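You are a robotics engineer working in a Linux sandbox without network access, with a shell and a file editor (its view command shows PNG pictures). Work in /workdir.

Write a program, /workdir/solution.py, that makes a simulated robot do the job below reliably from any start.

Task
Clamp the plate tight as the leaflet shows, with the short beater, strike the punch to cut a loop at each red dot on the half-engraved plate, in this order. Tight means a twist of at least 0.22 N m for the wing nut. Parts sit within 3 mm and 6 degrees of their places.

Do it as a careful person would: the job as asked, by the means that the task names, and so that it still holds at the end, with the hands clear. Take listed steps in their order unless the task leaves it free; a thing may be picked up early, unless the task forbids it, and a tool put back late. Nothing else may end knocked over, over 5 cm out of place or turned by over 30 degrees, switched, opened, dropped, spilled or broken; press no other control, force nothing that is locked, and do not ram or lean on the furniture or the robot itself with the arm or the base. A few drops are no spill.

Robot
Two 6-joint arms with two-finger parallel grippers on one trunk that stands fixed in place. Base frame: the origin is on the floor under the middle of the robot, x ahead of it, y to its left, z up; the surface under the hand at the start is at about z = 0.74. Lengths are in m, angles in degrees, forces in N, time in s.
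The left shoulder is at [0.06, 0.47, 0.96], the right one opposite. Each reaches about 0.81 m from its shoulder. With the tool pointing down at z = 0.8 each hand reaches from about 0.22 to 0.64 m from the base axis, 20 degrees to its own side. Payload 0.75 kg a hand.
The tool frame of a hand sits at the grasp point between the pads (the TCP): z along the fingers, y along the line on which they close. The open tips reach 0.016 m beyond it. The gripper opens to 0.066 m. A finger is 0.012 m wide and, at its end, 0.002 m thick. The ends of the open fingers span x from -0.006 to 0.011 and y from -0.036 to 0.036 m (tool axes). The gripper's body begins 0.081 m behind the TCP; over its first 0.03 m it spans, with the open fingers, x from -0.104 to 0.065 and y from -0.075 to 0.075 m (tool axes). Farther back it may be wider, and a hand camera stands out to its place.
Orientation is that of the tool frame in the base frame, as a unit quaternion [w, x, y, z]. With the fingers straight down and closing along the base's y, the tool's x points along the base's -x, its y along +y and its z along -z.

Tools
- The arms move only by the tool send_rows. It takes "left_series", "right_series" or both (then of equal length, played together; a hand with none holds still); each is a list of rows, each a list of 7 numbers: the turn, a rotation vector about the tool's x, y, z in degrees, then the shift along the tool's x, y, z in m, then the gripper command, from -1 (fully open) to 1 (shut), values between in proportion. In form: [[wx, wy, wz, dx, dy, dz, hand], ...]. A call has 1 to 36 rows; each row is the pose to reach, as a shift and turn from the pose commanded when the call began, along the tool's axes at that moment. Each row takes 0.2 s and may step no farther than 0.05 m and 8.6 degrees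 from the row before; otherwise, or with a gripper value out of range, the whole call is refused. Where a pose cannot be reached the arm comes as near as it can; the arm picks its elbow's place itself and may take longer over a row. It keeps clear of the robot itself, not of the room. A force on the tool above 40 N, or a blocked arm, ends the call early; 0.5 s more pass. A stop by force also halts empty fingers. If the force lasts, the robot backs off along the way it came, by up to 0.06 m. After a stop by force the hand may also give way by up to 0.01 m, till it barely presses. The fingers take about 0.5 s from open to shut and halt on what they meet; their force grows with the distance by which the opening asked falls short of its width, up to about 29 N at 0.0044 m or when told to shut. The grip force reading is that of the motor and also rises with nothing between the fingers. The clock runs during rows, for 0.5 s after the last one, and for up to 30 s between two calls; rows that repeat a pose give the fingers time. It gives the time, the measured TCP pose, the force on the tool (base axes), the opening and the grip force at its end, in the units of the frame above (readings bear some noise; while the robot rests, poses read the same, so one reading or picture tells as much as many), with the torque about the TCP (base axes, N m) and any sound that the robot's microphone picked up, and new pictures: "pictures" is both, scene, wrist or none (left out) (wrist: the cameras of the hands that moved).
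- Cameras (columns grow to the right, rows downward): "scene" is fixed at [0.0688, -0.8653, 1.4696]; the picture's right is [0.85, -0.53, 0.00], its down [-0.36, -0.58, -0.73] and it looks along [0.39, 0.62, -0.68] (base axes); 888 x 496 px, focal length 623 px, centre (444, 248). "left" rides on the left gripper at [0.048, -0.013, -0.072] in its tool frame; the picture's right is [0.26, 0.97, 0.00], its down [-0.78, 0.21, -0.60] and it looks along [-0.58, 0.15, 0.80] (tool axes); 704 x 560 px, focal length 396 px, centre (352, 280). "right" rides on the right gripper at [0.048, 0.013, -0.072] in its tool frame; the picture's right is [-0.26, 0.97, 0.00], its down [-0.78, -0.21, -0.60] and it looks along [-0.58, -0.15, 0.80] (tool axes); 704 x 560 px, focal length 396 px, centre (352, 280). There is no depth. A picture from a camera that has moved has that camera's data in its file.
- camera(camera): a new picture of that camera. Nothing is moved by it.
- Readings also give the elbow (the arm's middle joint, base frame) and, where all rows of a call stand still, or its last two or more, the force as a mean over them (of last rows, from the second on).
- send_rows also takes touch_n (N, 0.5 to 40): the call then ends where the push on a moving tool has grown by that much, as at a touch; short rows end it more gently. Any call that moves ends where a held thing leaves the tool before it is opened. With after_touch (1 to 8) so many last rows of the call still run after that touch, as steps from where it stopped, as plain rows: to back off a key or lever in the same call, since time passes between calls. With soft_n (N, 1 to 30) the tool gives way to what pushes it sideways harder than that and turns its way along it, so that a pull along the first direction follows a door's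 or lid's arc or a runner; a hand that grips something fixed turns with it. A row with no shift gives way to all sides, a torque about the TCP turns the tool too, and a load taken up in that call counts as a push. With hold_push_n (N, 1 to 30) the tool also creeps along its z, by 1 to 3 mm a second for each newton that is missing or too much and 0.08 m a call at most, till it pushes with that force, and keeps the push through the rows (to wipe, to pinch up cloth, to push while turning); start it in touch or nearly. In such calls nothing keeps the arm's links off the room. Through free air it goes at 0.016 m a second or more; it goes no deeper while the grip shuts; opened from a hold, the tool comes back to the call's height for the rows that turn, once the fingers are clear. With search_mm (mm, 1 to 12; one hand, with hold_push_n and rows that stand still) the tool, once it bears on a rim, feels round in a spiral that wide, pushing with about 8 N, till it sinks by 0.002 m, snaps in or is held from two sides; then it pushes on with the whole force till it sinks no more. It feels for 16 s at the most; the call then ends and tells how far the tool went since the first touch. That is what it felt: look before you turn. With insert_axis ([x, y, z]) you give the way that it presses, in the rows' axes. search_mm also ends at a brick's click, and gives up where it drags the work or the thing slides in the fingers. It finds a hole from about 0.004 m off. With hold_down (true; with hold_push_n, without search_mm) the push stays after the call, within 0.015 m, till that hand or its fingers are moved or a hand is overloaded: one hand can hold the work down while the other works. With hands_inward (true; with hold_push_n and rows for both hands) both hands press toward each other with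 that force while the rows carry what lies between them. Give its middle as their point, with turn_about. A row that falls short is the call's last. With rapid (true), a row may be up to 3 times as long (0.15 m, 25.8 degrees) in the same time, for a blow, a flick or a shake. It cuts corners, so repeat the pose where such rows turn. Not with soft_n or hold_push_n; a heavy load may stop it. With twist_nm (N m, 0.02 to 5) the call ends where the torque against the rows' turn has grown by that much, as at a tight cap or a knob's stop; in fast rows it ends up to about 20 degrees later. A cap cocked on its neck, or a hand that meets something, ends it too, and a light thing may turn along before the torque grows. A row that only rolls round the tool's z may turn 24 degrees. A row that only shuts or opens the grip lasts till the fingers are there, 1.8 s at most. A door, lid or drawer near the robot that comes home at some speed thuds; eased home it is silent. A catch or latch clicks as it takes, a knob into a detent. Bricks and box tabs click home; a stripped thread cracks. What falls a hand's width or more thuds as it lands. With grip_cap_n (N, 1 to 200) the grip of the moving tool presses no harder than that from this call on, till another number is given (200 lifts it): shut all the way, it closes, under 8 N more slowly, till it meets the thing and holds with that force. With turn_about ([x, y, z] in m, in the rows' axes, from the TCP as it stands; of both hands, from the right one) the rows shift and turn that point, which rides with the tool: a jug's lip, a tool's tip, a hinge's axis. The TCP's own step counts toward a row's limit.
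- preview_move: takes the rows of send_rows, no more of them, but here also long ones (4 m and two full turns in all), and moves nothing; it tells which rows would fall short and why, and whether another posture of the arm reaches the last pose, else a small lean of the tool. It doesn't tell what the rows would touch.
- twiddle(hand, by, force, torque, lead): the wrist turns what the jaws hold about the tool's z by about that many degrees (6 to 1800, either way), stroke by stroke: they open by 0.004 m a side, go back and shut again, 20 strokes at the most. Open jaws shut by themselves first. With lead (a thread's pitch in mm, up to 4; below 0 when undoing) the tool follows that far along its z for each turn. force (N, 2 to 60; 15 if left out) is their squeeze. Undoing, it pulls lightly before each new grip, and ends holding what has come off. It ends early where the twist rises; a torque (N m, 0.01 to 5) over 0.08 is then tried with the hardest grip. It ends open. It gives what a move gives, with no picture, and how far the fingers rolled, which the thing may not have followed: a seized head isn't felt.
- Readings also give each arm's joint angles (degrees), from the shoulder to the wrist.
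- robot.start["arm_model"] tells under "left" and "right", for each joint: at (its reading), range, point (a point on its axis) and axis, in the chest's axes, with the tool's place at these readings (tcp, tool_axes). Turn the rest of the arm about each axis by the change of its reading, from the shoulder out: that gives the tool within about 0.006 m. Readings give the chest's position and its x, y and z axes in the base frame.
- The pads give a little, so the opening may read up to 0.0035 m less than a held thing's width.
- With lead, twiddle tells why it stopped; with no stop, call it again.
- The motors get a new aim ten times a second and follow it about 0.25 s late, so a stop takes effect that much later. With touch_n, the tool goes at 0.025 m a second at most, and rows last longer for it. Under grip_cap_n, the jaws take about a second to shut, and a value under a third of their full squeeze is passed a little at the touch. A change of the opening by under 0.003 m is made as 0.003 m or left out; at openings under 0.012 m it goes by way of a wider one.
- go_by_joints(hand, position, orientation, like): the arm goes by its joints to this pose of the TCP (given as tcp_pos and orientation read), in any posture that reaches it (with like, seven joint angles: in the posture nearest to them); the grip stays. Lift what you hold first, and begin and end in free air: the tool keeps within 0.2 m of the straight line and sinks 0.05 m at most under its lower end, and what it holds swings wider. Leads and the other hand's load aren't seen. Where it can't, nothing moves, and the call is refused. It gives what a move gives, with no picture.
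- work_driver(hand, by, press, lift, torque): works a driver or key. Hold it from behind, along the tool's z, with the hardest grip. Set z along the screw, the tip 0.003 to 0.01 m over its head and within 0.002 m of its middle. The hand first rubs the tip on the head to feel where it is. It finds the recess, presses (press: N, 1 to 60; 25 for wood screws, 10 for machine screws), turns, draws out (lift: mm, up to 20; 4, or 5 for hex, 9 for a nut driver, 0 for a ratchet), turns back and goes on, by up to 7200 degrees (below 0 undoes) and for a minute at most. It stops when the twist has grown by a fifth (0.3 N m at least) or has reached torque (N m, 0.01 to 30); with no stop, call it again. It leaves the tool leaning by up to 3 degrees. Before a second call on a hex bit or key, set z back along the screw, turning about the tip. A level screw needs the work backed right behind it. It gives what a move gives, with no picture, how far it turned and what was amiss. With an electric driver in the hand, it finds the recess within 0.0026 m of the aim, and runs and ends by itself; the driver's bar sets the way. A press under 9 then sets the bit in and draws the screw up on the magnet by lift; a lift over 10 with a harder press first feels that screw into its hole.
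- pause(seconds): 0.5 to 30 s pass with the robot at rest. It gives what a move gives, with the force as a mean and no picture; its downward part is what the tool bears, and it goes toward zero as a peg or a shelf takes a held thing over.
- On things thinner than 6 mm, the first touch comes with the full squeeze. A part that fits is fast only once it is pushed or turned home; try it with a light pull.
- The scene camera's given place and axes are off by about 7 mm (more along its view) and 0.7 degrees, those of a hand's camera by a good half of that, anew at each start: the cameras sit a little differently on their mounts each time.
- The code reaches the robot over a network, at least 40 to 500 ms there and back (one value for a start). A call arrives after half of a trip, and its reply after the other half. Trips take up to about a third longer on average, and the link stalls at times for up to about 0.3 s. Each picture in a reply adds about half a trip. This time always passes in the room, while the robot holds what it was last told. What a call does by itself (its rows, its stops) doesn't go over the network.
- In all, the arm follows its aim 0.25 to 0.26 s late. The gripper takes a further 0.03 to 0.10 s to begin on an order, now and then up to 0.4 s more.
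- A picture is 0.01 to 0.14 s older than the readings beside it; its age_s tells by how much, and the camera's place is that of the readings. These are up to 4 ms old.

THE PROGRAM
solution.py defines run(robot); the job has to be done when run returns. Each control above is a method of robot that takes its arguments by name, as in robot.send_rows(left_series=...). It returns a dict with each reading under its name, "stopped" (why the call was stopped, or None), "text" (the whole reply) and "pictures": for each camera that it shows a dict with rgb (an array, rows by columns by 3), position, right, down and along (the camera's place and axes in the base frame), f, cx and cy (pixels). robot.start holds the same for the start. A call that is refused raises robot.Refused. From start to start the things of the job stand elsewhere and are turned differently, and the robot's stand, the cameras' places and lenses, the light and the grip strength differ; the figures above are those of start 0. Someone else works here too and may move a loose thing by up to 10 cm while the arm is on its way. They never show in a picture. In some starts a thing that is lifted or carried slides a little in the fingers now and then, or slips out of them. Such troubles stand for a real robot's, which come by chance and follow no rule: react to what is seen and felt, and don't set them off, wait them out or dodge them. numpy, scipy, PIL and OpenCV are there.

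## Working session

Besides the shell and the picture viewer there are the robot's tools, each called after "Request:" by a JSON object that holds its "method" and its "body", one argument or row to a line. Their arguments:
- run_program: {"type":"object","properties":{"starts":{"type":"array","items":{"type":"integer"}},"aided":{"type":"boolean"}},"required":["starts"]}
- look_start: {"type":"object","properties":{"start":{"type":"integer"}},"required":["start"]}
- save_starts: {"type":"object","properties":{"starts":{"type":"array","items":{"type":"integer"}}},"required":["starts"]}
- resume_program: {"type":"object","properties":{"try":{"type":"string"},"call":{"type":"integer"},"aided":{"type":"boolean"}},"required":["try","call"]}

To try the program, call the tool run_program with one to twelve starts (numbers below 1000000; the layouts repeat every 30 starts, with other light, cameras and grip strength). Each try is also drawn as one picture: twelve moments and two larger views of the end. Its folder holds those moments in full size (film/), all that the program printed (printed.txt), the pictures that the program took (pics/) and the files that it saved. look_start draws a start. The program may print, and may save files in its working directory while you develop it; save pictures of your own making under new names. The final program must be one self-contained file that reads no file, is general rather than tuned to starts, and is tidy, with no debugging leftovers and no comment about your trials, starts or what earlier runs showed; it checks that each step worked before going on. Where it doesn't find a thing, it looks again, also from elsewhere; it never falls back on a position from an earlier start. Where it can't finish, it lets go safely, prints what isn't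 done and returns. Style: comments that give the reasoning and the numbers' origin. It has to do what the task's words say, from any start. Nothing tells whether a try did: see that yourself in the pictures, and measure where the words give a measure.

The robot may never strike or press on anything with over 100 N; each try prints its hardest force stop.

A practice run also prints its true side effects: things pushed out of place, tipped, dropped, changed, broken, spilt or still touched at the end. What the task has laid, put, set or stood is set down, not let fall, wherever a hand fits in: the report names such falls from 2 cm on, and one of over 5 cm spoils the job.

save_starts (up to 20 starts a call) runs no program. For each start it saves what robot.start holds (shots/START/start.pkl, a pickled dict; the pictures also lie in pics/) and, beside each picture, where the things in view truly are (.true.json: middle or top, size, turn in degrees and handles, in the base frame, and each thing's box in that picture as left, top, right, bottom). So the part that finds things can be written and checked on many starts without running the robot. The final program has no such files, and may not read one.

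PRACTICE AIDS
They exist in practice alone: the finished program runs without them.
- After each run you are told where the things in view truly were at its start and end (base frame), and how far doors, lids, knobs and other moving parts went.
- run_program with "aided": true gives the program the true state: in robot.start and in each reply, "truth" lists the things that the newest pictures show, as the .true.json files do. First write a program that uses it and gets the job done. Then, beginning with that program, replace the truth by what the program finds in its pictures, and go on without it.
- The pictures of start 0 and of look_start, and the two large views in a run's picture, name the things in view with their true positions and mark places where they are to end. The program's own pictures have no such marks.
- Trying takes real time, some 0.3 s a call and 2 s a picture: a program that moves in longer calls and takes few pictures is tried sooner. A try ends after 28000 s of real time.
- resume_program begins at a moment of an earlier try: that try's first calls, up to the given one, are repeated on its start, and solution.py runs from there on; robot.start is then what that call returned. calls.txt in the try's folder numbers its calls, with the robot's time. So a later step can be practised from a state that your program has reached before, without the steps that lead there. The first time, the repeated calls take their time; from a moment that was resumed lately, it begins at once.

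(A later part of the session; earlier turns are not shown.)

```bash
cd /workdir; cat src/40_arm.py src/70_shop.py
```

```text
# ----------------------------------------------------------------------------------------------
# Moving an arm. Plans are in true joint angles; the motors read these less the calibrated
# offsets, and are commanded that much further as their friction will hold them back.
# ----------------------------------------------------------------------------------------------

SHOULDER_JOINT = np.array([0, 1.0, 0, 0, 0, 0])


def quaternion_pose(p, q):
    T = shift(p)
    T[:3, :3] = Rotation.from_quat([*q[1:], q[0]]).as_matrix()
    return T


class Arm:
    def __init__(self, robot, side):
        self.robot, self.side = robot, side
        self.offsets = np.zeros(6)
        self.hold, self.load = None, 0.0        # what is in the hand, and its mass in kg
        self.grip = -1.0
        self.learned = np.zeros((2, 6))         # lag beyond the model, going up and going down
        self.read(robot.start)
        picture = robot.start["pictures"][side]
        camera = shift(picture["position"])
        axes = np.array([picture[k] for k in ("right", "down", "along")]).T
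        camera[:3, :3] = Rotation.from_matrix(axes).as_matrix()
        self.nominal_mount = inv(self.reported) @ camera
        self.mount = self.nominal_mount.copy()
        self.rebase(self.reported, self.motors)

    def rebase(self, command, command_q, adrift=True):
        self.command, self.command_q = command, command_q.copy()
        self.aim = self.q                       # the posture that the command is meant to give
        self.way = np.zeros(6)                  # the way each joint last went
        self.adrift = adrift                    # whether the robot's own command may differ from this one

    # -- readings --

    def read(self, reply):
        self.reply, s = reply, self.side
        self.reported = quaternion_pose(reply[s + "_tcp_pos"], reply[s + "_orientation"])
        self.opening, self.force = reply[s + "_gripper_width"], np.array(reply[s + "_ft_force"])
        self.twist = self.reported[:3, 2] @ reply[s + "_ft_torque"]     # N m about the fingers' axis
        # The angles are rounded to 0.1 degrees, which is 1 mm at the tool; the pose refines them.
        q = np.delete(reply[s + "_joint angles"], 2) * JOINT_SIGN[s]
        T = fk(s, q)
        miss = np.r_[pos(self.reported) - pos(T), untwist(self.reported @ inv(T))[3:]]
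        weight = 1 / np.array([1e-4] * 3 + [1e-3] * 3)
        J = jacobian(s, q) * weight[:, None]
        self.motors = q + np.linalg.solve(J.T @ J + np.eye(6) / 0.05 ** 2, J.T @ (miss * weight))

    @property
    def q(self):
        return self.motors + self.offsets

    @property
    def tool(self):
        return fk(self.side, self.q)

    def look(self):
        """A picture with the arm at rest."""
        self.view = View(self, self.send([self.command], pictures="wrist")["pictures"][self.side])
        return self.view

    # -- commands --

    def call(self, control, **arguments):
        try:
            self.read(control(**arguments))
        except self.robot.Refused as refusal:
            self.adrift = True
            raise Stopped(str(refusal)) from refusal
        if self.reply["stopped"]:
            # After a stop the robot takes a measured pose as its command.
            self.rebase(self.reported, self.motors)
            raise (Lost if "left the tool" in self.reply["stopped"] else Stopped)(self.reply["stopped"])

    def neutral(self, q):
        """The command under which the joints stay at a posture, with their friction to spare both ways."""
        return q - self.offsets - (self.lag(q, np.ones(6)) + self.lag(q, -np.ones(6))) / 2

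    def anchor(self, q):
        """Goes to a posture by an absolute command. Rows count from the robot's last command, which it
        changes without saying to what after a stop or at the end of its reach."""
        command_q = self.neutral(q)
        T = fk(self.side, command_q)
        x, y, z, w = Rotation.from_matrix(T[:3, :3]).as_quat().tolist()
        like = np.insert(q * JOINT_SIGN[self.side], 2, 0).tolist()
        self.call(self.robot.go_by_joints, hand=self.side, position=pos(T).tolist(), orientation=[w, x, y, z], like=like)
        self.rebase(T, command_q, False)

    def send(self, poses, **options):
        """Commands these poses, one a row, in as many calls as it takes."""
        for first in range(0, len(poses), 36):
            batch = poses[first:first + 36]
            steps = untwist(inv(self.command) @ np.array(batch))
            rows = np.c_[np.degrees(steps[:, 3:]), steps[:, :3], np.full(len(batch), self.grip)]
            self.call(self.robot.send_rows, **{self.side + "_series": rows.tolist()}, **options)
            self.command = batch[-1]
        return self.reply

    def lag(self, q, way):
        """Degrees by which each motor comes to rest off its command, going one way or the other.

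        Measured in slow moves through free air; it grows with the torque that a joint bears.
        """
        g = gravity_torque(self.side, q, self.load)
        up = [-0.13, 0.085 * g[1] - 0.4, -0.15, 0.5 * g[3] - 0.15, 0.5 * g[4] - 0.1, -0.1]
        down = [0.15, 0.24 * g[1] + 0.6, 0.15 * g[2], 0.5 * g[3] + 0.15, 0.5 * g[4] + 0.28, 0.1]
        return np.where(way > 0, up + self.learned[0], down + self.learned[1])

    def rows(self, first, last, rapid=False):
        """Poses from one command to the next. A row may step 0.05 m and 8.6 degrees, or 24 if it only
        rolls; a rapid one thrice that."""
        span = untwist(inv(fk(self.side, first)) @ fk(self.side, last))
        most = 8.2 if (last - first)[:5].any() else 23
        share = max(np.linalg.norm(span[:3]) / 0.047, np.degrees(np.linalg.norm(span[3:])) / most)
        return list(fk(self.side, np.linspace(first, last, int(share / (3 if rapid else 1)) + 2)[1:]))

    def drive(self, q, path, speed, hold=1, **options):
        """Commands the way from posture q through others, at so many metres a row at the most."""
        command_q, way, poses = self.command_q, self.way, [self.command]
        for goal in path:
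            change = goal - q
            moves = abs(change) > 0.03          # a third of an encoder step
            way = np.where(moves, np.sign(change), way)
            span = np.linalg.norm(pos(fk(self.side, q)) - pos(fk(self.side, goal)))
            rows, share = np.ceil(max(span / speed, abs(change).max() / speed / 400, 1)), 0.0
            while share < 0.999:
                step = 1 / rows
                if change[1] < -0.03 and not options.get("rapid"):
                    # A shoulder that is asked to lift faster than it can trips the force stop.
                    step = min(step, max(2 * lifting_reserve(self.side, q + change * share, self.load), 0.6) / -change[1])
                share = min(share + step, 1)
                via = q + change * share
                aim = np.where(moves, via - self.offsets - self.lag(via, way), command_q)
                poses += self.rows(command_q, aim, options.get("rapid"))
                command_q = aim
            q = np.where(moves, goal, q)
        self.send(poses[1:] + poses[-1:] * hold, **options)
        self.command_q, self.way, self.aim = command_q, way, q

    def follow(self, path, speed=0.04, **options):
        """Moves through postures in free air."""
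        if self.adrift:
            with contextlib.suppress(Stopped):
                before = self.q
                self.anchor(self.q)
                dbg("anchor", self.q - before)
        leg = path[-1] - ([self.q] + list(path))[-2]
        self.drive(self.q, path, speed, **options)
        self.adrift = np.linalg.norm(pos(self.tool - fk(self.side, self.aim))) > 12 * MM
        if self.adrift: dbg("ADRIFT", self.side, speed, self.q - self.aim, self.q.round())
        # Only slow last legs show the friction; fast ones overshoot.
        if speed <= 0.015 and not self.adrift:
            miss = np.clip(self.q - self.aim, -0.5, 0.5) * (abs(leg) > 0.4) * 0.35
            self.learned = np.clip(self.learned + [miss * (self.way > 0), miss * (self.way < 0)], -0.8, 0.8)

    def ease(self, path, speed=0.004, **options):
        """Slow moves in or near contact. They go on from the last aim and not from the readings,
        so the soft joints give way to what the hand meets."""
        self.drive(self.aim, path, speed, **options)

    def relax(self):
        """Takes the strain off whatever the hand touches: the joints are told to stay where they are."""
        q, command_q = self.q, self.neutral(self.q)
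        self.send(self.rows(self.command_q, command_q))
        self.command_q, self.aim, self.way = command_q, q, np.zeros(6)

    def stir(self, radius):
        """Draws a small circle with waist and wrist, while shoulder and elbow keep their push. The more
        level the hand, the flatter the circle, since the wrist would only bob it up and down."""
        share = np.array([0.3, 0, 0, 1, 1, 0])
        slopes = jacobian(self.side, self.aim)[:3] * share * [[1], [1], [0.7]]
        steer = share[:, None] * np.linalg.pinv(np.r_[slopes, 0.2 * MM * np.eye(6)])[:, :2]
        middle = self.aim
        self.ease([middle + steer @ polar(radius, a) for a in range(0, 361, 45)] + [middle], 0.01)

    def dipped(self, q, depth):
        """The posture in which the shoulder alone has taken the tool down by so much."""
        return q + SHOULDER_JOINT * depth / -jacobian(self.side, q)[2, 1]

    def descend(self, landing, beyond=0.0, speed=0.003):
        """Comes down to a posture by the shoulder, and is told to go `beyond` it. Small steps first
        take up the friction, which varies by several millimetres; the rest is then followed exactly."""
        start, drop = self.tool[2, 3], self.tool[2, 3] - fk(self.side, landing)[2, 3]
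        # The first step starts from the present command, or half a degree short of where the shoulder should give.
        expected = self.lag(self.q, np.ones(6))[1]
        spare = (self.motors - self.command_q)[1] - expected if self.way[1] > 0 else 0.5
        self.aim = self.q - SHOULDER_JOINT * spare
        for _ in range(8):
            self.ease([self.dipped(self.aim, 2.5 * MM)], speed)
            if start - self.tool[2, 3] > MM:
                break
        dbg("descend", _, spare, (self.q - self.aim)[1], (start - self.tool[2, 3]) * 1e3, drop * 1e3)
        self.ease([self.dipped(self.aim, max(drop - start + self.tool[2, 3], 0) + beyond)], speed)
        short = drop - start + self.tool[2, 3]
        if short > 1.5 * MM and not beyond:
            self.ease([self.dipped(self.aim, min(short, 6 * MM))], speed)

    def line_up(self, T, height, point=np.zeros(3), tolerance=0.6 * MM):
        """Gets ready to come down onto a pose by the shoulder alone; gives the posture down there.

        The shoulder moves smoothly, but the other joints stick and then jump by half a degree,
        some 2 mm at the tool. So they are set beforehand: the wrist is drawn back and brought up
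        again till the shoulder's arc takes `point` (tool frame) through its place.
        """
        hover = self.dipped(posture(self.side, T, self.q, point), -height)
        change = np.where(abs(hover - self.q) > [0.3, 0.15, 0.7, 2, 2, 2], hover - self.q, 0)
        if change.any():
            self.follow([self.q + change], 0.01)
        for attempt in range(8):
            landing = posture(self.side, T, self.q, point, keep=(0, 2, 3, 4, 5))
            miss = np.linalg.norm(pos((fk(self.side, landing) - T) @ shift(point)))
            change = (posture(self.side, T, self.q, point, keep=(0, 2)) - self.q) * [0, 0, 0, 1, 1, 1]
            if attempt == 7 or (miss < tolerance * (1 + attempt / 6) and abs(change).max() < 1):
                dbg("line_up", attempt, miss * 1e3)
                return landing
            moves = abs(change) > [1, 1, 1, 0.1, 0.1, 0.4]
            self.follow([self.q + (change - 1.1) * moves, self.q + change * moves], 0.008)

    def line(self, start, end, step=0.015, **how):
        """Postures along a straight line between two tool poses, without the first."""
        span = np.r_[pos(end) - pos(start), untwist(end @ inv(start))[3:]]
        n = int(max(np.linalg.norm(span[:3]) / step, np.degrees(np.linalg.norm(span[3:])) / 10)) + 1
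        path = [self.q]
        for k in range(1, n + 1):
            path.append(posture(self.side, about(pos(start), twist(span * k / n)) @ start, path[-1], **how))
        return path[1:]

    def rise(self, height, speed=0.012):
        self.follow(self.line(self.tool, shift(height * EZ) @ self.tool, 0.01), speed)

    def open_to(self, opening):
        """Sets the fingers' opening for the moves that follow."""
        self.grip = float(np.clip(1 - 2 * opening / MAX_OPENING, -1, 1))

    def set_grip(self, opening, **options):
        """Opens or shuts the fingers with the arm at rest."""
        self.open_to(opening)
        self.send([self.command] * 3, **options)


# ----------------------------------------------------------------------------------------------
# The workplace: what stands where, and safe ways between postures
# ----------------------------------------------------------------------------------------------

PARKED = np.array([0, -25, 115, 0, 80, 0.0])    # folded back, high over the arm's own side
# Swing of the hand from the way it reaches, pitch, lean and distance of the views of the block.
CALIBRATION_VIEWS = [(-20, -5, 0, 0.4), (-58, 5, 10, 0.29), (68, -10, -20, 0.25), (-12, 15, -10, 0.21),
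                     (-95, -15, 15, 0.23)]
# Middles of the views of the table (y towards the arm's own side); they overlap by half.
SWEEP = [(0.66, 0.14), (0.68, 0.33), (0.62, 0.52), (0.42, 0.54), (0.42, 0.38), (0.4, 0.2)]


class Thing:
    def __init__(self, name, shape, pose):
        self.name, self.shape, self.pose = name, shape, pose
        self.placed = False

    @property
    def middle(self):
        return apply(self.pose, self.shape.middle[None])[0]

    @property
    def round(self):
        """Whether it looks the same however it is turned on the spot."""
        return self.name in ("anvil", "ring", "post", "stand", "punch") and abs(self.pose[2, 2]) > 0.9


def hand_skin(arm, opening):
    """Points on a hand and on what it holds, in the tool's frame."""
    load = [arm.hold.load] if arm.hold else []
    return np.concatenate([BODY_SKIN, finger_points(opening)[::3], *load])


class Shop:
    def __init__(self, robot):
        self.arms = {side: Arm(robot, side) for side in SIDES}
        self.calibration = Calibration(self.arms)
        self.things = []
        self.waiting, self.in_the_way = None, []    # an arm that stays over the block, and its shapes
        self.rng = np.random.default_rng(0)

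    @property
    def block(self):
        return self.calibration.block

    def standing(self, *without):
        block = [] if self.block is None else [(BLOCK, self.block)]
        without += tuple(arm.hold.thing for arm in self.arms.values() if arm.hold)
        return block + [(t.shape, t.pose) for t in self.things if t not in without]

    def named(self, name):
        return [thing for thing in self.things if thing.name == name]

    def hold_on(self, thing):
        return next((arm.hold for arm in self.arms.values() if arm.hold and arm.hold.thing is thing), None)

    def in_stand(self, punch):
        return (not self.hold_on(punch) and punch.round
                and np.linalg.norm(pos(punch.pose) - pos(self.named("stand")[0].pose)) < 0.02)

    def terrain(self, *without):
        return Terrain(self.standing(*without) + self.in_the_way)

    def solids(self, near, *without, block=True):
        """What may hide something near a point from a hand camera. The plate is open to what lies in it."""
        return [(solid, T) for shape, T in self.standing(*without)[not block:] for solid in shape.solids
                if 0.075 * (shape is PLATE) <= np.linalg.norm(apply(T, shape.middle[None])[0] - near) < shape.radius + 0.25]

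    def park(self, arm):
        if abs(arm.q - PARKED).max() > 5:
            self.travel(arm, PARKED)

    def end_waiting(self):
        """Frees the arm that stays over the block, once the other is out of its way."""
        for arm in self.arms.values():
            if self.waiting not in (None, arm):
                self.park(arm)
        self.waiting, self.in_the_way = None, []

    def travel(self, arm, goal, terrain=None, margin=0.02):
        """Goes up, across and down to a posture, no higher than is needed to clear everything."""
        for other in self.arms.values():
            if other not in (arm, self.waiting) and abs(goal - PARKED).max() > 5:
                self.park(other)
        terrain, skin = terrain or self.terrain(), hand_skin(arm, arm.opening)
        start, end = arm.tool, fk(arm.side, goal)
        best, best_gap = None, -np.inf
        for height in TABLE + np.array([0, 0.08, 0.11, 0.14, 0.17, 0.21, 0.26, 0.32]):
            up, down = (shift(max(height - T[2, 3], 0) * EZ) @ T for T in (start, end))
            first = arm.line(start, up, 0.04) if height > start[2, 3] else [arm.q]
            last = [goal]
            for k in range(int(np.ceil((down[2, 3] - end[2, 3]) / 0.04))):
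                last.insert(0, posture(arm.side, shift(min(0.04 * k + 0.04, height - end[2, 3]) * EZ) @ end, last[0]))
            across = fk(arm.side, np.linspace(first[-1], last[0], 40))
            gap = terrain.gap(terrain.wide, across, skin).min()
            if gap > best_gap:
                best, best_gap = first + last, gap
            if gap > margin:
                break
        if best_gap < 0:
            raise Failed("there is no clear way for the arm")
        arm.follow(best, 0.03 if arm.hold else 0.044)

    # -- looking about --

    def peek(self, arm, target, distance, swing=0.0, pitch=-15, lean=0.0):
        """A view of a point from some distance, with the hand swung round by so many degrees."""
        outward = unit((target - SHOULDER[arm.side]) * [1, 1, 0])
        T = viewpoint(arm, target, distance, heading(outward) + swing, pitch, lean)
        terrain, skin = self.terrain(), hand_skin(arm, MAX_OPENING)
        # What is too far for a view from above is looked at more and more from the side.
        for tip in range(0, 70, 3):
            tipped = about(target, twist(np.r_[0, 0, 0, np.radians(tip) * np.cross(outward, EZ)])) @ T
            if joint_room(ik(arm.side, tipped)) > 3 and terrain.gap(terrain.wide, tipped[None], skin)[0] > 0.03:
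                self.travel(arm, ik(arm.side, tipped), terrain)
                return [arm.look()]
        return []

    def calibrate(self, arm):
        """Looks at the block from postures that differ in every joint, till five views agree."""
        views, sighted, side = [], 0, np.sign(-SHOULDER[arm.side][1])
        for k, (swing, pitch, lean, distance) in enumerate(2 * CALIBRATION_VIEWS):
            known = self.block is not None
            target = pos(self.block) if known else np.array([0.47, 0, BLOCK_TOP])
            for view in self.peek(arm, target, distance + 0.01 * k, side * (swing + 4 * k), pitch, side * lean):
                views.append(view)
                fit = spot_block(view, target if known else None)
                if fit:
                    self.calibration.add(view, fit)
                    sighted += 1
            if sighted >= 5 or (sighted == 4 and k >= 4):
                break
        if sighted < 3:
            raise Failed(f"the {arm.side} camera does not find the block")
        mount = spot_fingers(views)
        if mount:
            self.calibration.mounts[arm.side] = mount
            self.calibration.solve()
        return views

    def sweep(self, arm, swing=0.0):
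        """Views that cover an arm's half of the table; shut fingers hide less of them."""
        arm.open_to(0)
        side = np.sign(SHOULDER[arm.side][1])
        return [view for x, y in SWEEP for view in self.peek(arm, np.array([x, side * y, TABLE]), 0.34, swing)]

    def nearest_arm(self, point):
        return self.arms[nearest_side(point)]

    def find(self, looks, count, views, near=None):
        """Poses of things not yet known. Doubtful ones get a closer look, missing ones a wider search.
        A thing that went astray `near` some point may also lie on the block or in the plate."""
        astray, standing = near is not None, self.standing()
        bases = [None] + [base for base in standing if astray and base[0] in (BLOCK, PLATE)]
        for attempt in range(6):
            close = astray and attempt < 3
            area, fits = worktop(self.block), []
            if close:
                area = np.clip([near[:2] - 0.16, near[:2] + 0.16], *area)
            for look, base in itertools.product(looks, bases):
                patch = area if base is None else np.clip(pos(base[1])[:2] + np.array([[-1], [1]]) * base[0].radius, *area)
                if (patch[1] - patch[0]).min() > 0.02:
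                    fits += search(views, look, standing, count, patch, base, astray)
            fits = sorted(fits, key=lambda fit: -fit.rank)[:count]
            doubtful = [fit for fit in fits if fit.match < (0.48 if attempt else 0.6)]
            dbg("find", looks[0].name, attempt, [round(f.match, 2) for f in fits], *([pos(fits[0].pose) * 1e3, fits[0].pose[2, :3]] if astray and fits else []))
            if len(fits) == count and not doubtful:
                return [fit.pose for fit in fits]
            swing = (70, -70, 0)[attempt % 3]
            for fit in doubtful:
                views += self.peek(self.nearest_arm(pos(fit.pose)), pos(fit.pose), 0.2, swing, 0)
            if close:
                views += self.peek(self.nearest_arm(near), near, 0.33, swing)
            elif len(fits) < count or attempt % 2:
                for arm in self.arms.values():
                    views += self.sweep(arm, swing)
        raise Failed(f"a {looks[0].name} was not found")

    def survey(self):
        """Calibrates both arms and finds everything on the table."""
        for arm in self.arms.values():
            arm.anchor(PARKED)
        views = []
        for arm in reversed(self.arms.values()):
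            own = self.calibrate(arm)
            own += self.sweep(arm)
            arm.table_colour = table_colour(own, self.block)
            views += own
        for view in views:
            view.locate()
        leaflet = spot_leaflet(views, self.block)
        if leaflet is not None:
            self.things.append(Thing("leaflet", LEAFLET, leaflet))
        for look in LOOKS:
            self.things += [Thing(look.name, look.shape, T) for T in self.find([look], look.count, views)]
            if look.name == "stand":
                self.things.append(Thing("punch", PUNCH, self.things[-1].pose @ shift(0, 0, PUNCH_IN_STAND)))

    def find_again(self, thing):
        """Looks for a thing that was moved or has slipped away, first round where it was."""
        near, arm = np.append(thing.middle[:2], TABLE + 0.02), self.nearest_arm(thing.middle)
        gone = [thing] + [t for t in self.named("punch") if thing.name == "stand" and self.in_stand(t)]
        self.things = [t for t in self.things if t not in gone]
        arm.open_to(0)
        try:
            looks = [look for look in LOOKS + FALLEN if look.name == thing.name]
            views = self.peek(arm, near, 0.33) + self.peek(arm, near, 0.25, -60, 0)
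            before, thing.pose = thing.pose, self.find(looks, 1, views, near)[0]
            for punch in gone[1:]:
                punch.pose = shift(pos(thing.pose) - pos(before)) @ punch.pose
        finally:
            self.things += gone
```

```bash
cd /workdir; cat src/75_handle.py src/78_build.py src/65_places.py
```

```text
# ----------------------------------------------------------------------------------------------
# Taking and putting. The hand's camera sees both the part and its place, so what is corrected
# is the gap between the two, in which the arm's own errors cancel.
# ----------------------------------------------------------------------------------------------

def imagined(arm, tool, opening):
    """The view that a hand's camera would have from a tool pose; only its geometry is of use."""
    view = copy.copy(arm.view)
    view.tool, view.camera, view.opening = tool, tool @ arm.mount, opening
    return view


def lookout(shop, arm, thing, tool, terrain):
    """A posture a little back from and over a tool pose, with a good view of a thing."""
    best, best_score = None, -np.inf
    opening = arm.opening if arm.hold else MAX_OPENING
    skin = hand_skin(arm, opening)
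    others, top = shop.solids(thing.middle, thing), apply(thing.pose, thing.shape.corners)[:, 2].max()
    # A hand that lies nearly level with its camera underneath has to bow to see the table.
    for bow in (0, 25, 45):
        for back, up in itertools.product((0, 0.025, 0.05, 0.08), (0.02, 0.04, 0.07, 0.1, 0.13)):
            q = posture(arm.side, shift(up * EZ) @ tool @ shift(0, 0, -back) @ turn(1, bow), ik(arm.side, tool))
            T = fk(arm.side, q)
            # The hand stays above the thing's top, in case it has been moved under it.
            if terrain.gap(terrain.wide, T[None], skin)[0] > 4 * MM and apply(T, skin)[:, 2].min() > top + 3 * MM:
                view = imagined(arm, T, opening)
                points = apply(thing.pose, outline(view, thing.shape, thing.pose, 12)[0])
                score = (view.inside(view.project(points), 15) & ~view.hidden(points, others)).mean() - 2 * (back + up)
                if score > best_score:
                    best, best_score = q, score
        if best_score > 0.4:
            break
    if best is None:
        raise Failed(f"there is no room to look at the {thing.name}")
    return best


def refit(shop, views, thing, stray=6, reaches=(22, 14, 8, 5, 3, 3)):
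    """Fits a thing that stands on a level top to new views of it."""
    spin = 0.01 if thing.round else stray
    lean = 3 if thing.name == "punch" else 0.5  # it has that much play in its stand
    return fit_shape(views, thing.shape, thing.pose, freedom([stray, stray, 1.5], [lean, lean, spin]),
                     reaches, shop.solids(thing.middle, thing))


class Hold:
    """A thing in a hand. `grip` is the tool's pose in the thing's frame."""

    def __init__(self, shop, arm, thing, kind, grip):
        self.shop, self.arm, self.thing, self.kind, self.grip = shop, arm, thing, kind, grip
        self.skin = np.concatenate([cover(solid, 8 * MM) for solid in thing.shape.solids])
        self.origin, self.taken = thing.pose, arm.tool      # where it was taken, and the hand's pose then
        self.settled = grip                     # the grip since the thing was last seen to shift

    @property
    def pose(self):
        return self.arm.tool @ inv(self.grip)

    @property
    def load(self):
        """Points of the thing in the tool's frame."""
        return apply(inv(self.grip), self.skin)

    @property
    def firm(self):
        """Whether the thing still keeps the fingers apart; the pads give by up to 3.5 mm."""
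        return self.arm.opening > self.kind.width * 0.6 - 2 * MM

    def check(self):
        if not self.firm:
            raise Lost(f"the {self.thing.name} is not in the hand")

    def measure(self, view, pivots=(4, 8, 12, 17, 22)):
        """Sees how the thing sits in the fingers: it can slide along the pads and pivot between them.

        Every picture shows it from the same side, so the fits start from the same grip; one after
        the other they would creep along the line of sight.
        """
        self.check()
        starts = itertools.chain(
            [view.tool @ inv(self.settled), view.tool @ inv(self.grip)],
            (view.tool @ turn(1, sign * a) @ inv(self.grip) for a in pivots for sign in (-1, 1)),
            (shift(-slide * MM * EZ) @ view.tool @ inv(self.grip) for slide in (5, 10)))
        # The fit turns the thing about its own origin, so the pivot between the pads is moved there.
        A = np.eye(6)
        A[:3, 3:] = np.cross(np.eye(3), pos(view.tool - view.tool @ inv(self.grip))).T
        prior, fits = A.T @ freedom(*self.kind.play, view.tool) @ A, []
        for start in starts:
            fits.append(fit_shape([view], self.kind.held_shape, start, prior, (24, 16, 10, 6, 4, 3, 3)))
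            if fits[-1].match > 0.7:
                break
        # Only a clearly better fit is believed over the one that stays near the last grip.
        fit = max(fits, key=lambda fit: fit.match + 0.15 * (fit is fits[0]))
        if fit.match > 0.45:
            self.grip = inv(fit.pose) @ view.tool
            if fit is not fits[0]:
                self.settled = self.grip
        return fit

    def carry(self, pose):
        """Takes the thing to a pose in free air."""
        goal = posture(self.arm.side, pose @ self.grip, self.arm.q, pos(inv(self.grip)))
        self.shop.travel(self.arm, goal)
        self.check()

    def line_up(self, pose, height, tolerance=0.6 * MM):
        return self.arm.line_up(pose @ self.grip, height, pos(inv(self.grip)), tolerance)

    def above(self, pose):
        """How far the thing is over a pose, where the fingers hold it."""
        return self.arm.tool[2, 3] - (pose @ self.grip)[2, 3]

    def release(self, rise=0.04):
        arm = self.arm
        self.thing.pose = self.pose
        arm.load = 0.0
        arm.relax()
        arm.set_grip(self.kind.loose)
        arm.hold = None
        arm.rise(rise)


def take(shop, thing, move, lift=0.03, views=()):
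    """Takes a thing as planned, after a last look at it. If that upsets the plan, it gives None."""
    arm, kind, terrain = shop.arms[move.side], move.kind, shop.terrain()
    tool = move.start @ move.grip
    arm.open_to(MAX_OPENING)
    shop.travel(arm, lookout(shop, arm, thing, tool, terrain), terrain)
    view = arm.look()
    fit = refit(shop, [view, *views], thing)
    dbg("take", thing, view, fit)
    if fit.match < 0.45:
        raise Moved(thing)
    change = fit.pose @ inv(thing.pose)
    thing.pose = change @ move.start
    if np.linalg.norm(pos(change @ tool) - pos(tool)) > 7 * MM or abs(heading(change[:3, 0])) > 8:
        return None
    tool = change @ tool
    above = shift(0.03 * EZ) @ tool
    arm.open_to(kind.wide)
    hover = arm.dipped(posture(arm.side, tool, arm.q), -7 * MM)
    arm.follow(arm.line(arm.tool, above) + arm.line(above, fk(arm.side, hover)), 0.012)
    # Where the fingers' ends have to be just over the ground, they feel for it.
    ground = shop.terrain(thing)
    gap = ground.gap(ground.tight, tool[None], finger_points(kind.width))[0]
    for attempt in range(3):
        arm.descend(arm.line_up(tool, 7 * MM, tolerance=1.2 * MM), (gap + 2 * MM) * (gap < 3 * MM))
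        miss = np.linalg.norm(pos(arm.tool) - pos(tool) + EZ * gap * (gap < 3 * MM))
        dbg("at", untwist(arm.tool @ inv(tool))[3:] * 57, (pos(arm.tool) - pos(tool)) * 1e3, gap * 1e3)
        if miss < (3 + attempt) * MM:
            break
    else:
        raise Lost(f"the fingers do not get round the {thing.name}")
    arm.set_grip(0)
    arm.hold = Hold(shop, arm, thing, kind, inv(thing.pose) @ arm.tool)
    dbg("width", arm.opening)
    arm.hold.check()
    arm.load = kind.mass
    arm.rise(lift, 0.01)
    dbg("lifted", thing, gravity_torque(arm.side, arm.q, arm.load)[1], gravity_torque(arm.side, arm.q, 0)[1], (arm.motors - arm.command_q)[1:3], arm.force)
    arm.hold.check()
    return arm.hold


def set_down(hold, pose, settle=np.eye(4)):
    """Puts a thing down on a level top; `settle` is how it will move once it is let go."""
    arm, thing = hold.arm, hold.thing
    hold.carry(shift(0.02 * EZ) @ pose)
    if hold.kind.exact:
        view = arm.look()
        fit = hold.measure(view)
        dbg("held", hold.thing, view, fit)
    arm.descend(hold.line_up(pose, 8 * MM, 3 * MM), 2.5 * MM)
    dbg("down", hold.above(pose) * 1e3)
    hold.release()
    thing.pose = shift((pos(thing.pose) - pos(pose)) * [1, 1, 0]) @ settle @ pose
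    if not hold.kind.exact:
        hold.shop.find_again(thing)


def put_back(hold):
    """Puts a thing down with the hand as it took it, however it may have turned in the fingers since."""
    pose = hold.taken @ inv(hold.grip)
    low, ground = (apply(T, hold.thing.shape.corners)[:, 2].min() for T in (pose, hold.origin))
    set_down(hold, shift(max(ground - low, 0) * EZ) @ pose)


def align(hold, goal, entry):
    """Brings a thing just over its place (block frame) by sight. Gives that place as this arm sees it,
    and the posture in which the thing enters it."""
    shop, arm, thing = hold.shop, hold.arm, hold.thing
    site, spread = shop.block, inv(freedom([2.5] * 3, [0.5] * 3))
    hold.carry(shift((entry + 0.03) * EZ) @ site @ goal)
    for k in range(4):
        view = arm.look()
        held = hold.measure(view)
        others = shop.solids(hold.pose[:3, 3], thing, block=False) + [(s, hold.pose) for s in thing.shape.solids]
        fit = fit_shape([view], BLOCK_CLOSE, site, inv(spread), (12, 8, 5, 3, 3), others)
        if fit.match > 0.45:
            site, spread = fit.pose, inv(fit.information)
        spread = spread + inv(freedom([0.4] * 3, [0.1] * 3))
        before = arm.q
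        landing = hold.line_up(shift(max(entry - MM, 0) * EZ) @ site @ goal, (7 if entry else 11) * MM)
        dbg("align", thing, view, held, fit, pos(inv(shop.block) @ site) * 1e3, pos(inv(hold.grip)) * 1e3)
        if k and abs(arm.q - before).max() < 0.6:
            break
    return site @ goal, landing


def press_to(hold, seat, depth):
    """Pushes a thing down till it is no more than `depth` over its seat, feeling round if it catches."""
    arm, radius = hold.arm, 1.5 * MM
    for _ in range(8):
        before = hold.above(seat)
        dbg("press", before * 1e3, depth * 1e3, hold.arm.force, (pos(hold.pose) - pos(seat))[:2] * 1e3)
        if before < depth or radius > 5 * MM:
            break
        arm.stir(radius)
        sunk = before - hold.above(seat)
        if sunk < 0.2 * MM:
            radius += MM
        elif hold.above(seat) > depth:          # it is on its way in, and the push is kept up
            arm.ease([arm.dipped(arm.aim, sunk + 0.5 * MM)], 0.003)
    return hold.above(seat) < depth


def insert(hold, goal, entry):
    """Puts a thing into its place; `entry` is the height over that at which it could catch on a rim."""
    arm = hold.arm
    # What the camera judges worst is how far away the thing is, so later tries are made nearer and farther.
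    for farther in np.array([0, 0, 1.5, -1.5, 3, -3]) * MM:
        ahead = inv(hold.shop.block)[:3, :3] @ unit(pos(hold.pose - arm.tool @ arm.mount) * [1, 1, 0])
        seat, landing = align(hold, shift(farther * ahead) @ goal, entry)
        # 5 mm of overtravel press with 5 to 15 N, depending on the arm's reach.
        arm.descend(landing, np.clip(entry, 2.5 * MM, 5 * MM))
        entered = not entry or press_to(hold, seat, max(entry - 2.8 * MM, 2.2 * MM))
        while entry and entered and hold.above(seat) > 1.2 * MM:
            before = hold.above(seat)
            down = min(before + 3 * MM, 8 * MM)
            arm.drive(arm.q, arm.line(arm.tool, shift(0, 0, -down) @ arm.tool, 0.004), 0.003)
            entered = press_to(hold, seat, max(before - 2 * MM, 2.8 * MM))
            if before < 3.5 * MM:
                break
        if entered:
            dbg("seat", hold.above(seat) * 1e3, arm.force)
            return hold.release()
        arm.rise(entry + 0.01 - hold.above(seat), 0.006)
        hold.settled = hold.grip
        if angle_between(hold.grip[:3, 2], (inv(hold.origin) @ hold.taken)[:3, 2]) > 12:
            break                               # it has turned so far that a new grip is better
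    raise Lost(f"the {hold.thing.name} does not go into its place")


def inspect(shop, arm, thing, play, near=True):
    """Sees how a thing sits on the block, by fitting both to the same views; gives its pose there.

    `play`: mm by which its place lets it stray sideways; `near`: whether the hand is over it already.
    """
    arm.open_to(MAX_OPENING)
    pose, seen = thing.pose, 0
    prior = freedom([play, play, 3], [3, 3, 0.01 if thing.round else 5])
    for swing in [None] * near + [0, 60, -60]:
        for view in [arm.look()] if swing is None else shop.peek(arm, thing.middle, 0.2, swing, 10):
            site = fit_shape([view], BLOCK_CLOSE, shop.block, freedom([2] * 3, [0.4] * 3), (10, 7, 5, 3, 3),
                             shop.solids(thing.middle, block=False))
            error = site.pose @ inv(shop.block) if site.match > 0.4 else np.eye(4)
            fits = []
            for spin in (0, 30, -30, 60, -60, 90) if thing.name == "nut" and not seen else (0,):    # a nut can turn on its stud
                fits.append(fit_shape([view], thing.shape, error @ pose @ turn(2, spin), prior, (14, 9, 6, 4, 3, 3),
                                      shop.solids(thing.middle, thing)))
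                if fits[-1].match > 0.65:
                    break
            fit = max(fits, key=lambda fit: fit.match)
            spread = np.sqrt(np.diag(inv(fit.information)))
            dbg("inspect", thing, view, fit, site, spread * ([1e3] * 3 + [57] * 3))
            if fit.match > 0.45:
                pose, prior, seen = inv(error) @ fit.pose, fit.information, seen + 1
                if spread[:3].max() < 1.1 * MM and spread[5] < np.radians(2):
                    thing.pose = pose
                    return inv(shop.block) @ pose
    if seen < 2:
        raise Lost(f"the {thing.name} is not seen in its place")
    thing.pose = pose
    return inv(shop.block) @ pose


# ----------------------------------------------------------------------------------------------
# Putting the clamp together
# ----------------------------------------------------------------------------------------------

def get_clear(shop, trouble):
    """After a stop or a slip: lifts the hands that are down at work. Gives the things that are missing."""
    note("trouble:", trouble)
    dbg("TROUBLE", trouble)
    dropped = [trouble.thing] if isinstance(trouble, Moved) else []
    for arm in shop.arms.values():
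        with contextlib.suppress(Lost, Stopped):
            arm.send([arm.command] * 3)         # the fingers get time to shut on nothing
        if arm.hold and not arm.hold.firm:
            dropped.append(arm.hold.thing)
            arm.hold.thing.pose = arm.hold.pose
            arm.hold, arm.load = None, 0.0
            dbg("dropped", dropped[-1], arm.look(), pos(dropped[-1].pose), tru(shop, arm, dropped[-1].name))
        if arm.tool[2, 3] < TABLE + 0.2 and arm is not shop.waiting:
            with contextlib.suppress(Lost, Stopped):
                arm.rise(0.04)
    return dropped


def recover(shop, thing, trouble, place=None):
    """Gets back to empty hands, and to knowing where a thing is. It may have got into its place after all."""
    for attempt in range(3):
        get_clear(shop, trouble)
        try:
            for arm in shop.arms.values():
                if arm.hold:
                    put_back(arm.hold)
            if place and np.linalg.norm((thing.middle - pos(shop.block @ place.pose))[:2]) < 0.02:
                last, poses = thing.pose, shop.block @ place.pose @ KINDS[thing.name].alike
                thing.pose = poses[np.argmin(angle_between(poses[:, :3, 0], last[:3, 0]))]
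                with contextlib.suppress(Lost):
                    return place.claim(thing, inspect(shop, shop.nearest_arm(thing.middle), thing, 3, False))
            return shop.find_again(thing)
        except (Lost, Stopped) as again:
            trouble = again
    raise Failed(f"trouble with a {thing.name}: {trouble}")


def start_station(shop, thing, terrain):
    kind = KINDS[thing.name]
    return Station(kind, thing.pose, terrain, (kind.width, kind.wide))


def fetch(shop, thing):
    """Brings a part that is too far or too cramped to an easier spot, or else a part that is in its way."""
    neighbours = [t for t in shop.things if t.name in SMALL_PARTS and not t.placed and t is not thing]
    for part in [thing] + [t for t in neighbours if np.linalg.norm(t.middle - thing.middle) < 0.12]:
        move = plan_fetch(KINDS[part.name], part.pose, shop.terrain(part), shop.terrain(), shop.block, shop.rng)
        if move:
            dbg("fetch", part, move.kind.exact, move.side, move.cost, pos(move.start), pos(move.end))
            try:
                hold = take(shop, part, move)
                if hold:
                    set_down(hold, move.end, move.settle)
            except (Lost, Stopped) as trouble:
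                recover(shop, part, trouble)
            return True
    return False


def fetch_early(shop, places):
    """Fetches the parts that the finished clamp would shut off, while the block is still bare."""
    clamp = [(KINDS[place.name].shape, shop.block @ place.pose) for place in places]
    for thing in [t for t in shop.things if t.name in SMALL_PARTS]:
        for attempt in range(4):
            if start_station(shop, thing, Terrain(shop.standing(thing) + clamp)).least < 3 or not fetch(shop, thing):
                break


def goal_station(shop, place, thing):
    kind, (poses, slack) = KINDS[place.name], place.choices()
    for aim in (1, 0):                          # parts are put by sight, and may brush a stud if need be
        goal = Station(kind, shop.block @ poses, Terrain(shop.standing(thing), aim), (kind.width, kind.loose), slack)
        if np.isfinite(goal.least):
            return goal
    raise Failed(f"no hand reaches the place of a {place.name}")


def fit_part(shop, place):
    """Brings a part into its place and sees that it sits there."""
    kind = KINDS[place.name]
    spare = [t for t in shop.things if t.name == place.name and not t.placed]
    goal = goal_station(shop, place, spare[0])
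    starts = [start_station(shop, t, shop.terrain(t)) for t in spare]
    thing = spare[np.argmin([min(Move(kind, start, goal).cost, start.least + 10) for start in starts])]
    for attempt in range(14):
        try:
            terrain = shop.terrain(thing)
            start = start_station(shop, thing, terrain)
            move = np.isfinite(start.least) and plan_move(kind, start, goal_station(shop, place, thing), terrain, shop.block, shop.rng)
            if not move:
                if not fetch(shop, thing):
                    raise Failed(f"no hand can take a {thing.name}")
                continue
            dbg("plan", thing, move.side, move.settle is None, move.cost, move.total, move.searched,
                int(angle_between((move.start @ move.grip)[:3, 2], -EZ)), int(angle_between((move.end @ move.grip)[:3, 2], -EZ)))
            hold = take(shop, thing, move)
            if hold and move.settle is not None:
                set_down(hold, move.end, move.settle)
            elif hold:
                end = inv(shop.block) @ move.end
                insert(hold, end, place.entry + place.pose[2, 3] - end[2, 3])
                thing.pose = shift(0, 0, place.pose[2, 3] - end[2, 3]) @ move.end
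                place.claim(thing, inspect(shop, hold.arm, thing, 0.8 if place.entry else 3))
        except (Lost, Stopped) as trouble:
            recover(shop, thing, trouble, place)
        if thing.placed:
            return
    raise Failed(f"a {place.name} does not stay in its place")


# ----------------------------------------------------------------------------------------------
# The clamp as the leaflet shows it, in the block's frame and in the leaflet's order. Of three
# like parts the far one comes first, while the hand can still lean over the near places.
# ----------------------------------------------------------------------------------------------

class Place:
    """Where a part belongs. `entry`: how many mm over that it meets the rim or stud that guides it;
    nothing guides the plate."""

    def __init__(self, name, station, radius, height, entry):
        self.name, self.entry = name, entry * MM
        self.pose = turn(2, station) @ shift(radius * MM, 0, height * MM)
        self.thing = None

    def choices(self):
        """The poses in which the part may be brought, and what each costs."""
        if self.name == "nut":
            return self.pose @ turn(2, np.arange(0, 180, 7.5)), None
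        if self.name == "post":
            # The far one is reached only with the stud between the fingers and the hand close over
            # the plate's rim. Half way in it is guided enough to be let go.
            rises, spins = np.repeat([0, 2.5, 5], 3), np.tile([0, 2.5, 5], 3)
            return self.pose @ shift(0, 0, rises * MM) @ turn(2, spins), rises / 8
        return self.pose, None

    def met_by(self, pose):
        """Whether a part at this pose is in place, by two thirds of the 3 mm and 6 degrees allowed."""
        off = inv(self.pose) @ pose
        period = {"plate": 360, "strap": 180}.get(self.name)
        slanted = min(angle_between(off[:3, 2], [EZ, -EZ]))
        dbg("met", self.name, pos(off) * 1e3, slanted, heading(off[:3, 0]))
        if self.name == "nut":                  # it hangs loosely on its stud as yet
            return np.linalg.norm(pos(off)) < 4 * MM and slanted < 10
        # Heights are seen less well from above; a part that rests on a rim is at least 4.7 mm too high.
        return (np.linalg.norm(pos(off)[:2]) < 2.2 * MM and pos(off)[2] < 3 * MM and slanted < 4
                and not (period and abs(wrap(heading(off[:3, 0]), period)) > 4))

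    def claim(self, thing, pose):
        thing.placed = self.met_by(pose)
        self.thing = thing if thing.placed else None


STRAP_TOP, NUT_LOOSE = 52, 59.3                 # mm; a nut slides down its stud that far by itself


def leaflet_places():
    return ([Place("anvil", 0, 0, 0, 5.3), Place("ring", 0, 0, 0, 4.7), Place("plate", 0, 0, 12, 0)]
            + [Place("post", a, SOCKET_CIRCLE, 0, SOCKET_HEIGHT) for a in STATIONS]
            + [Place("strap", a, STUD_CIRCLE, 40, STUD_HEIGHT - 40) for a in STATIONS]
            + [Place("nut", a, STUD_CIRCLE, NUT_LOOSE + 1, STUD_HEIGHT - NUT_LOOSE - 1) for a in STATIONS])
```

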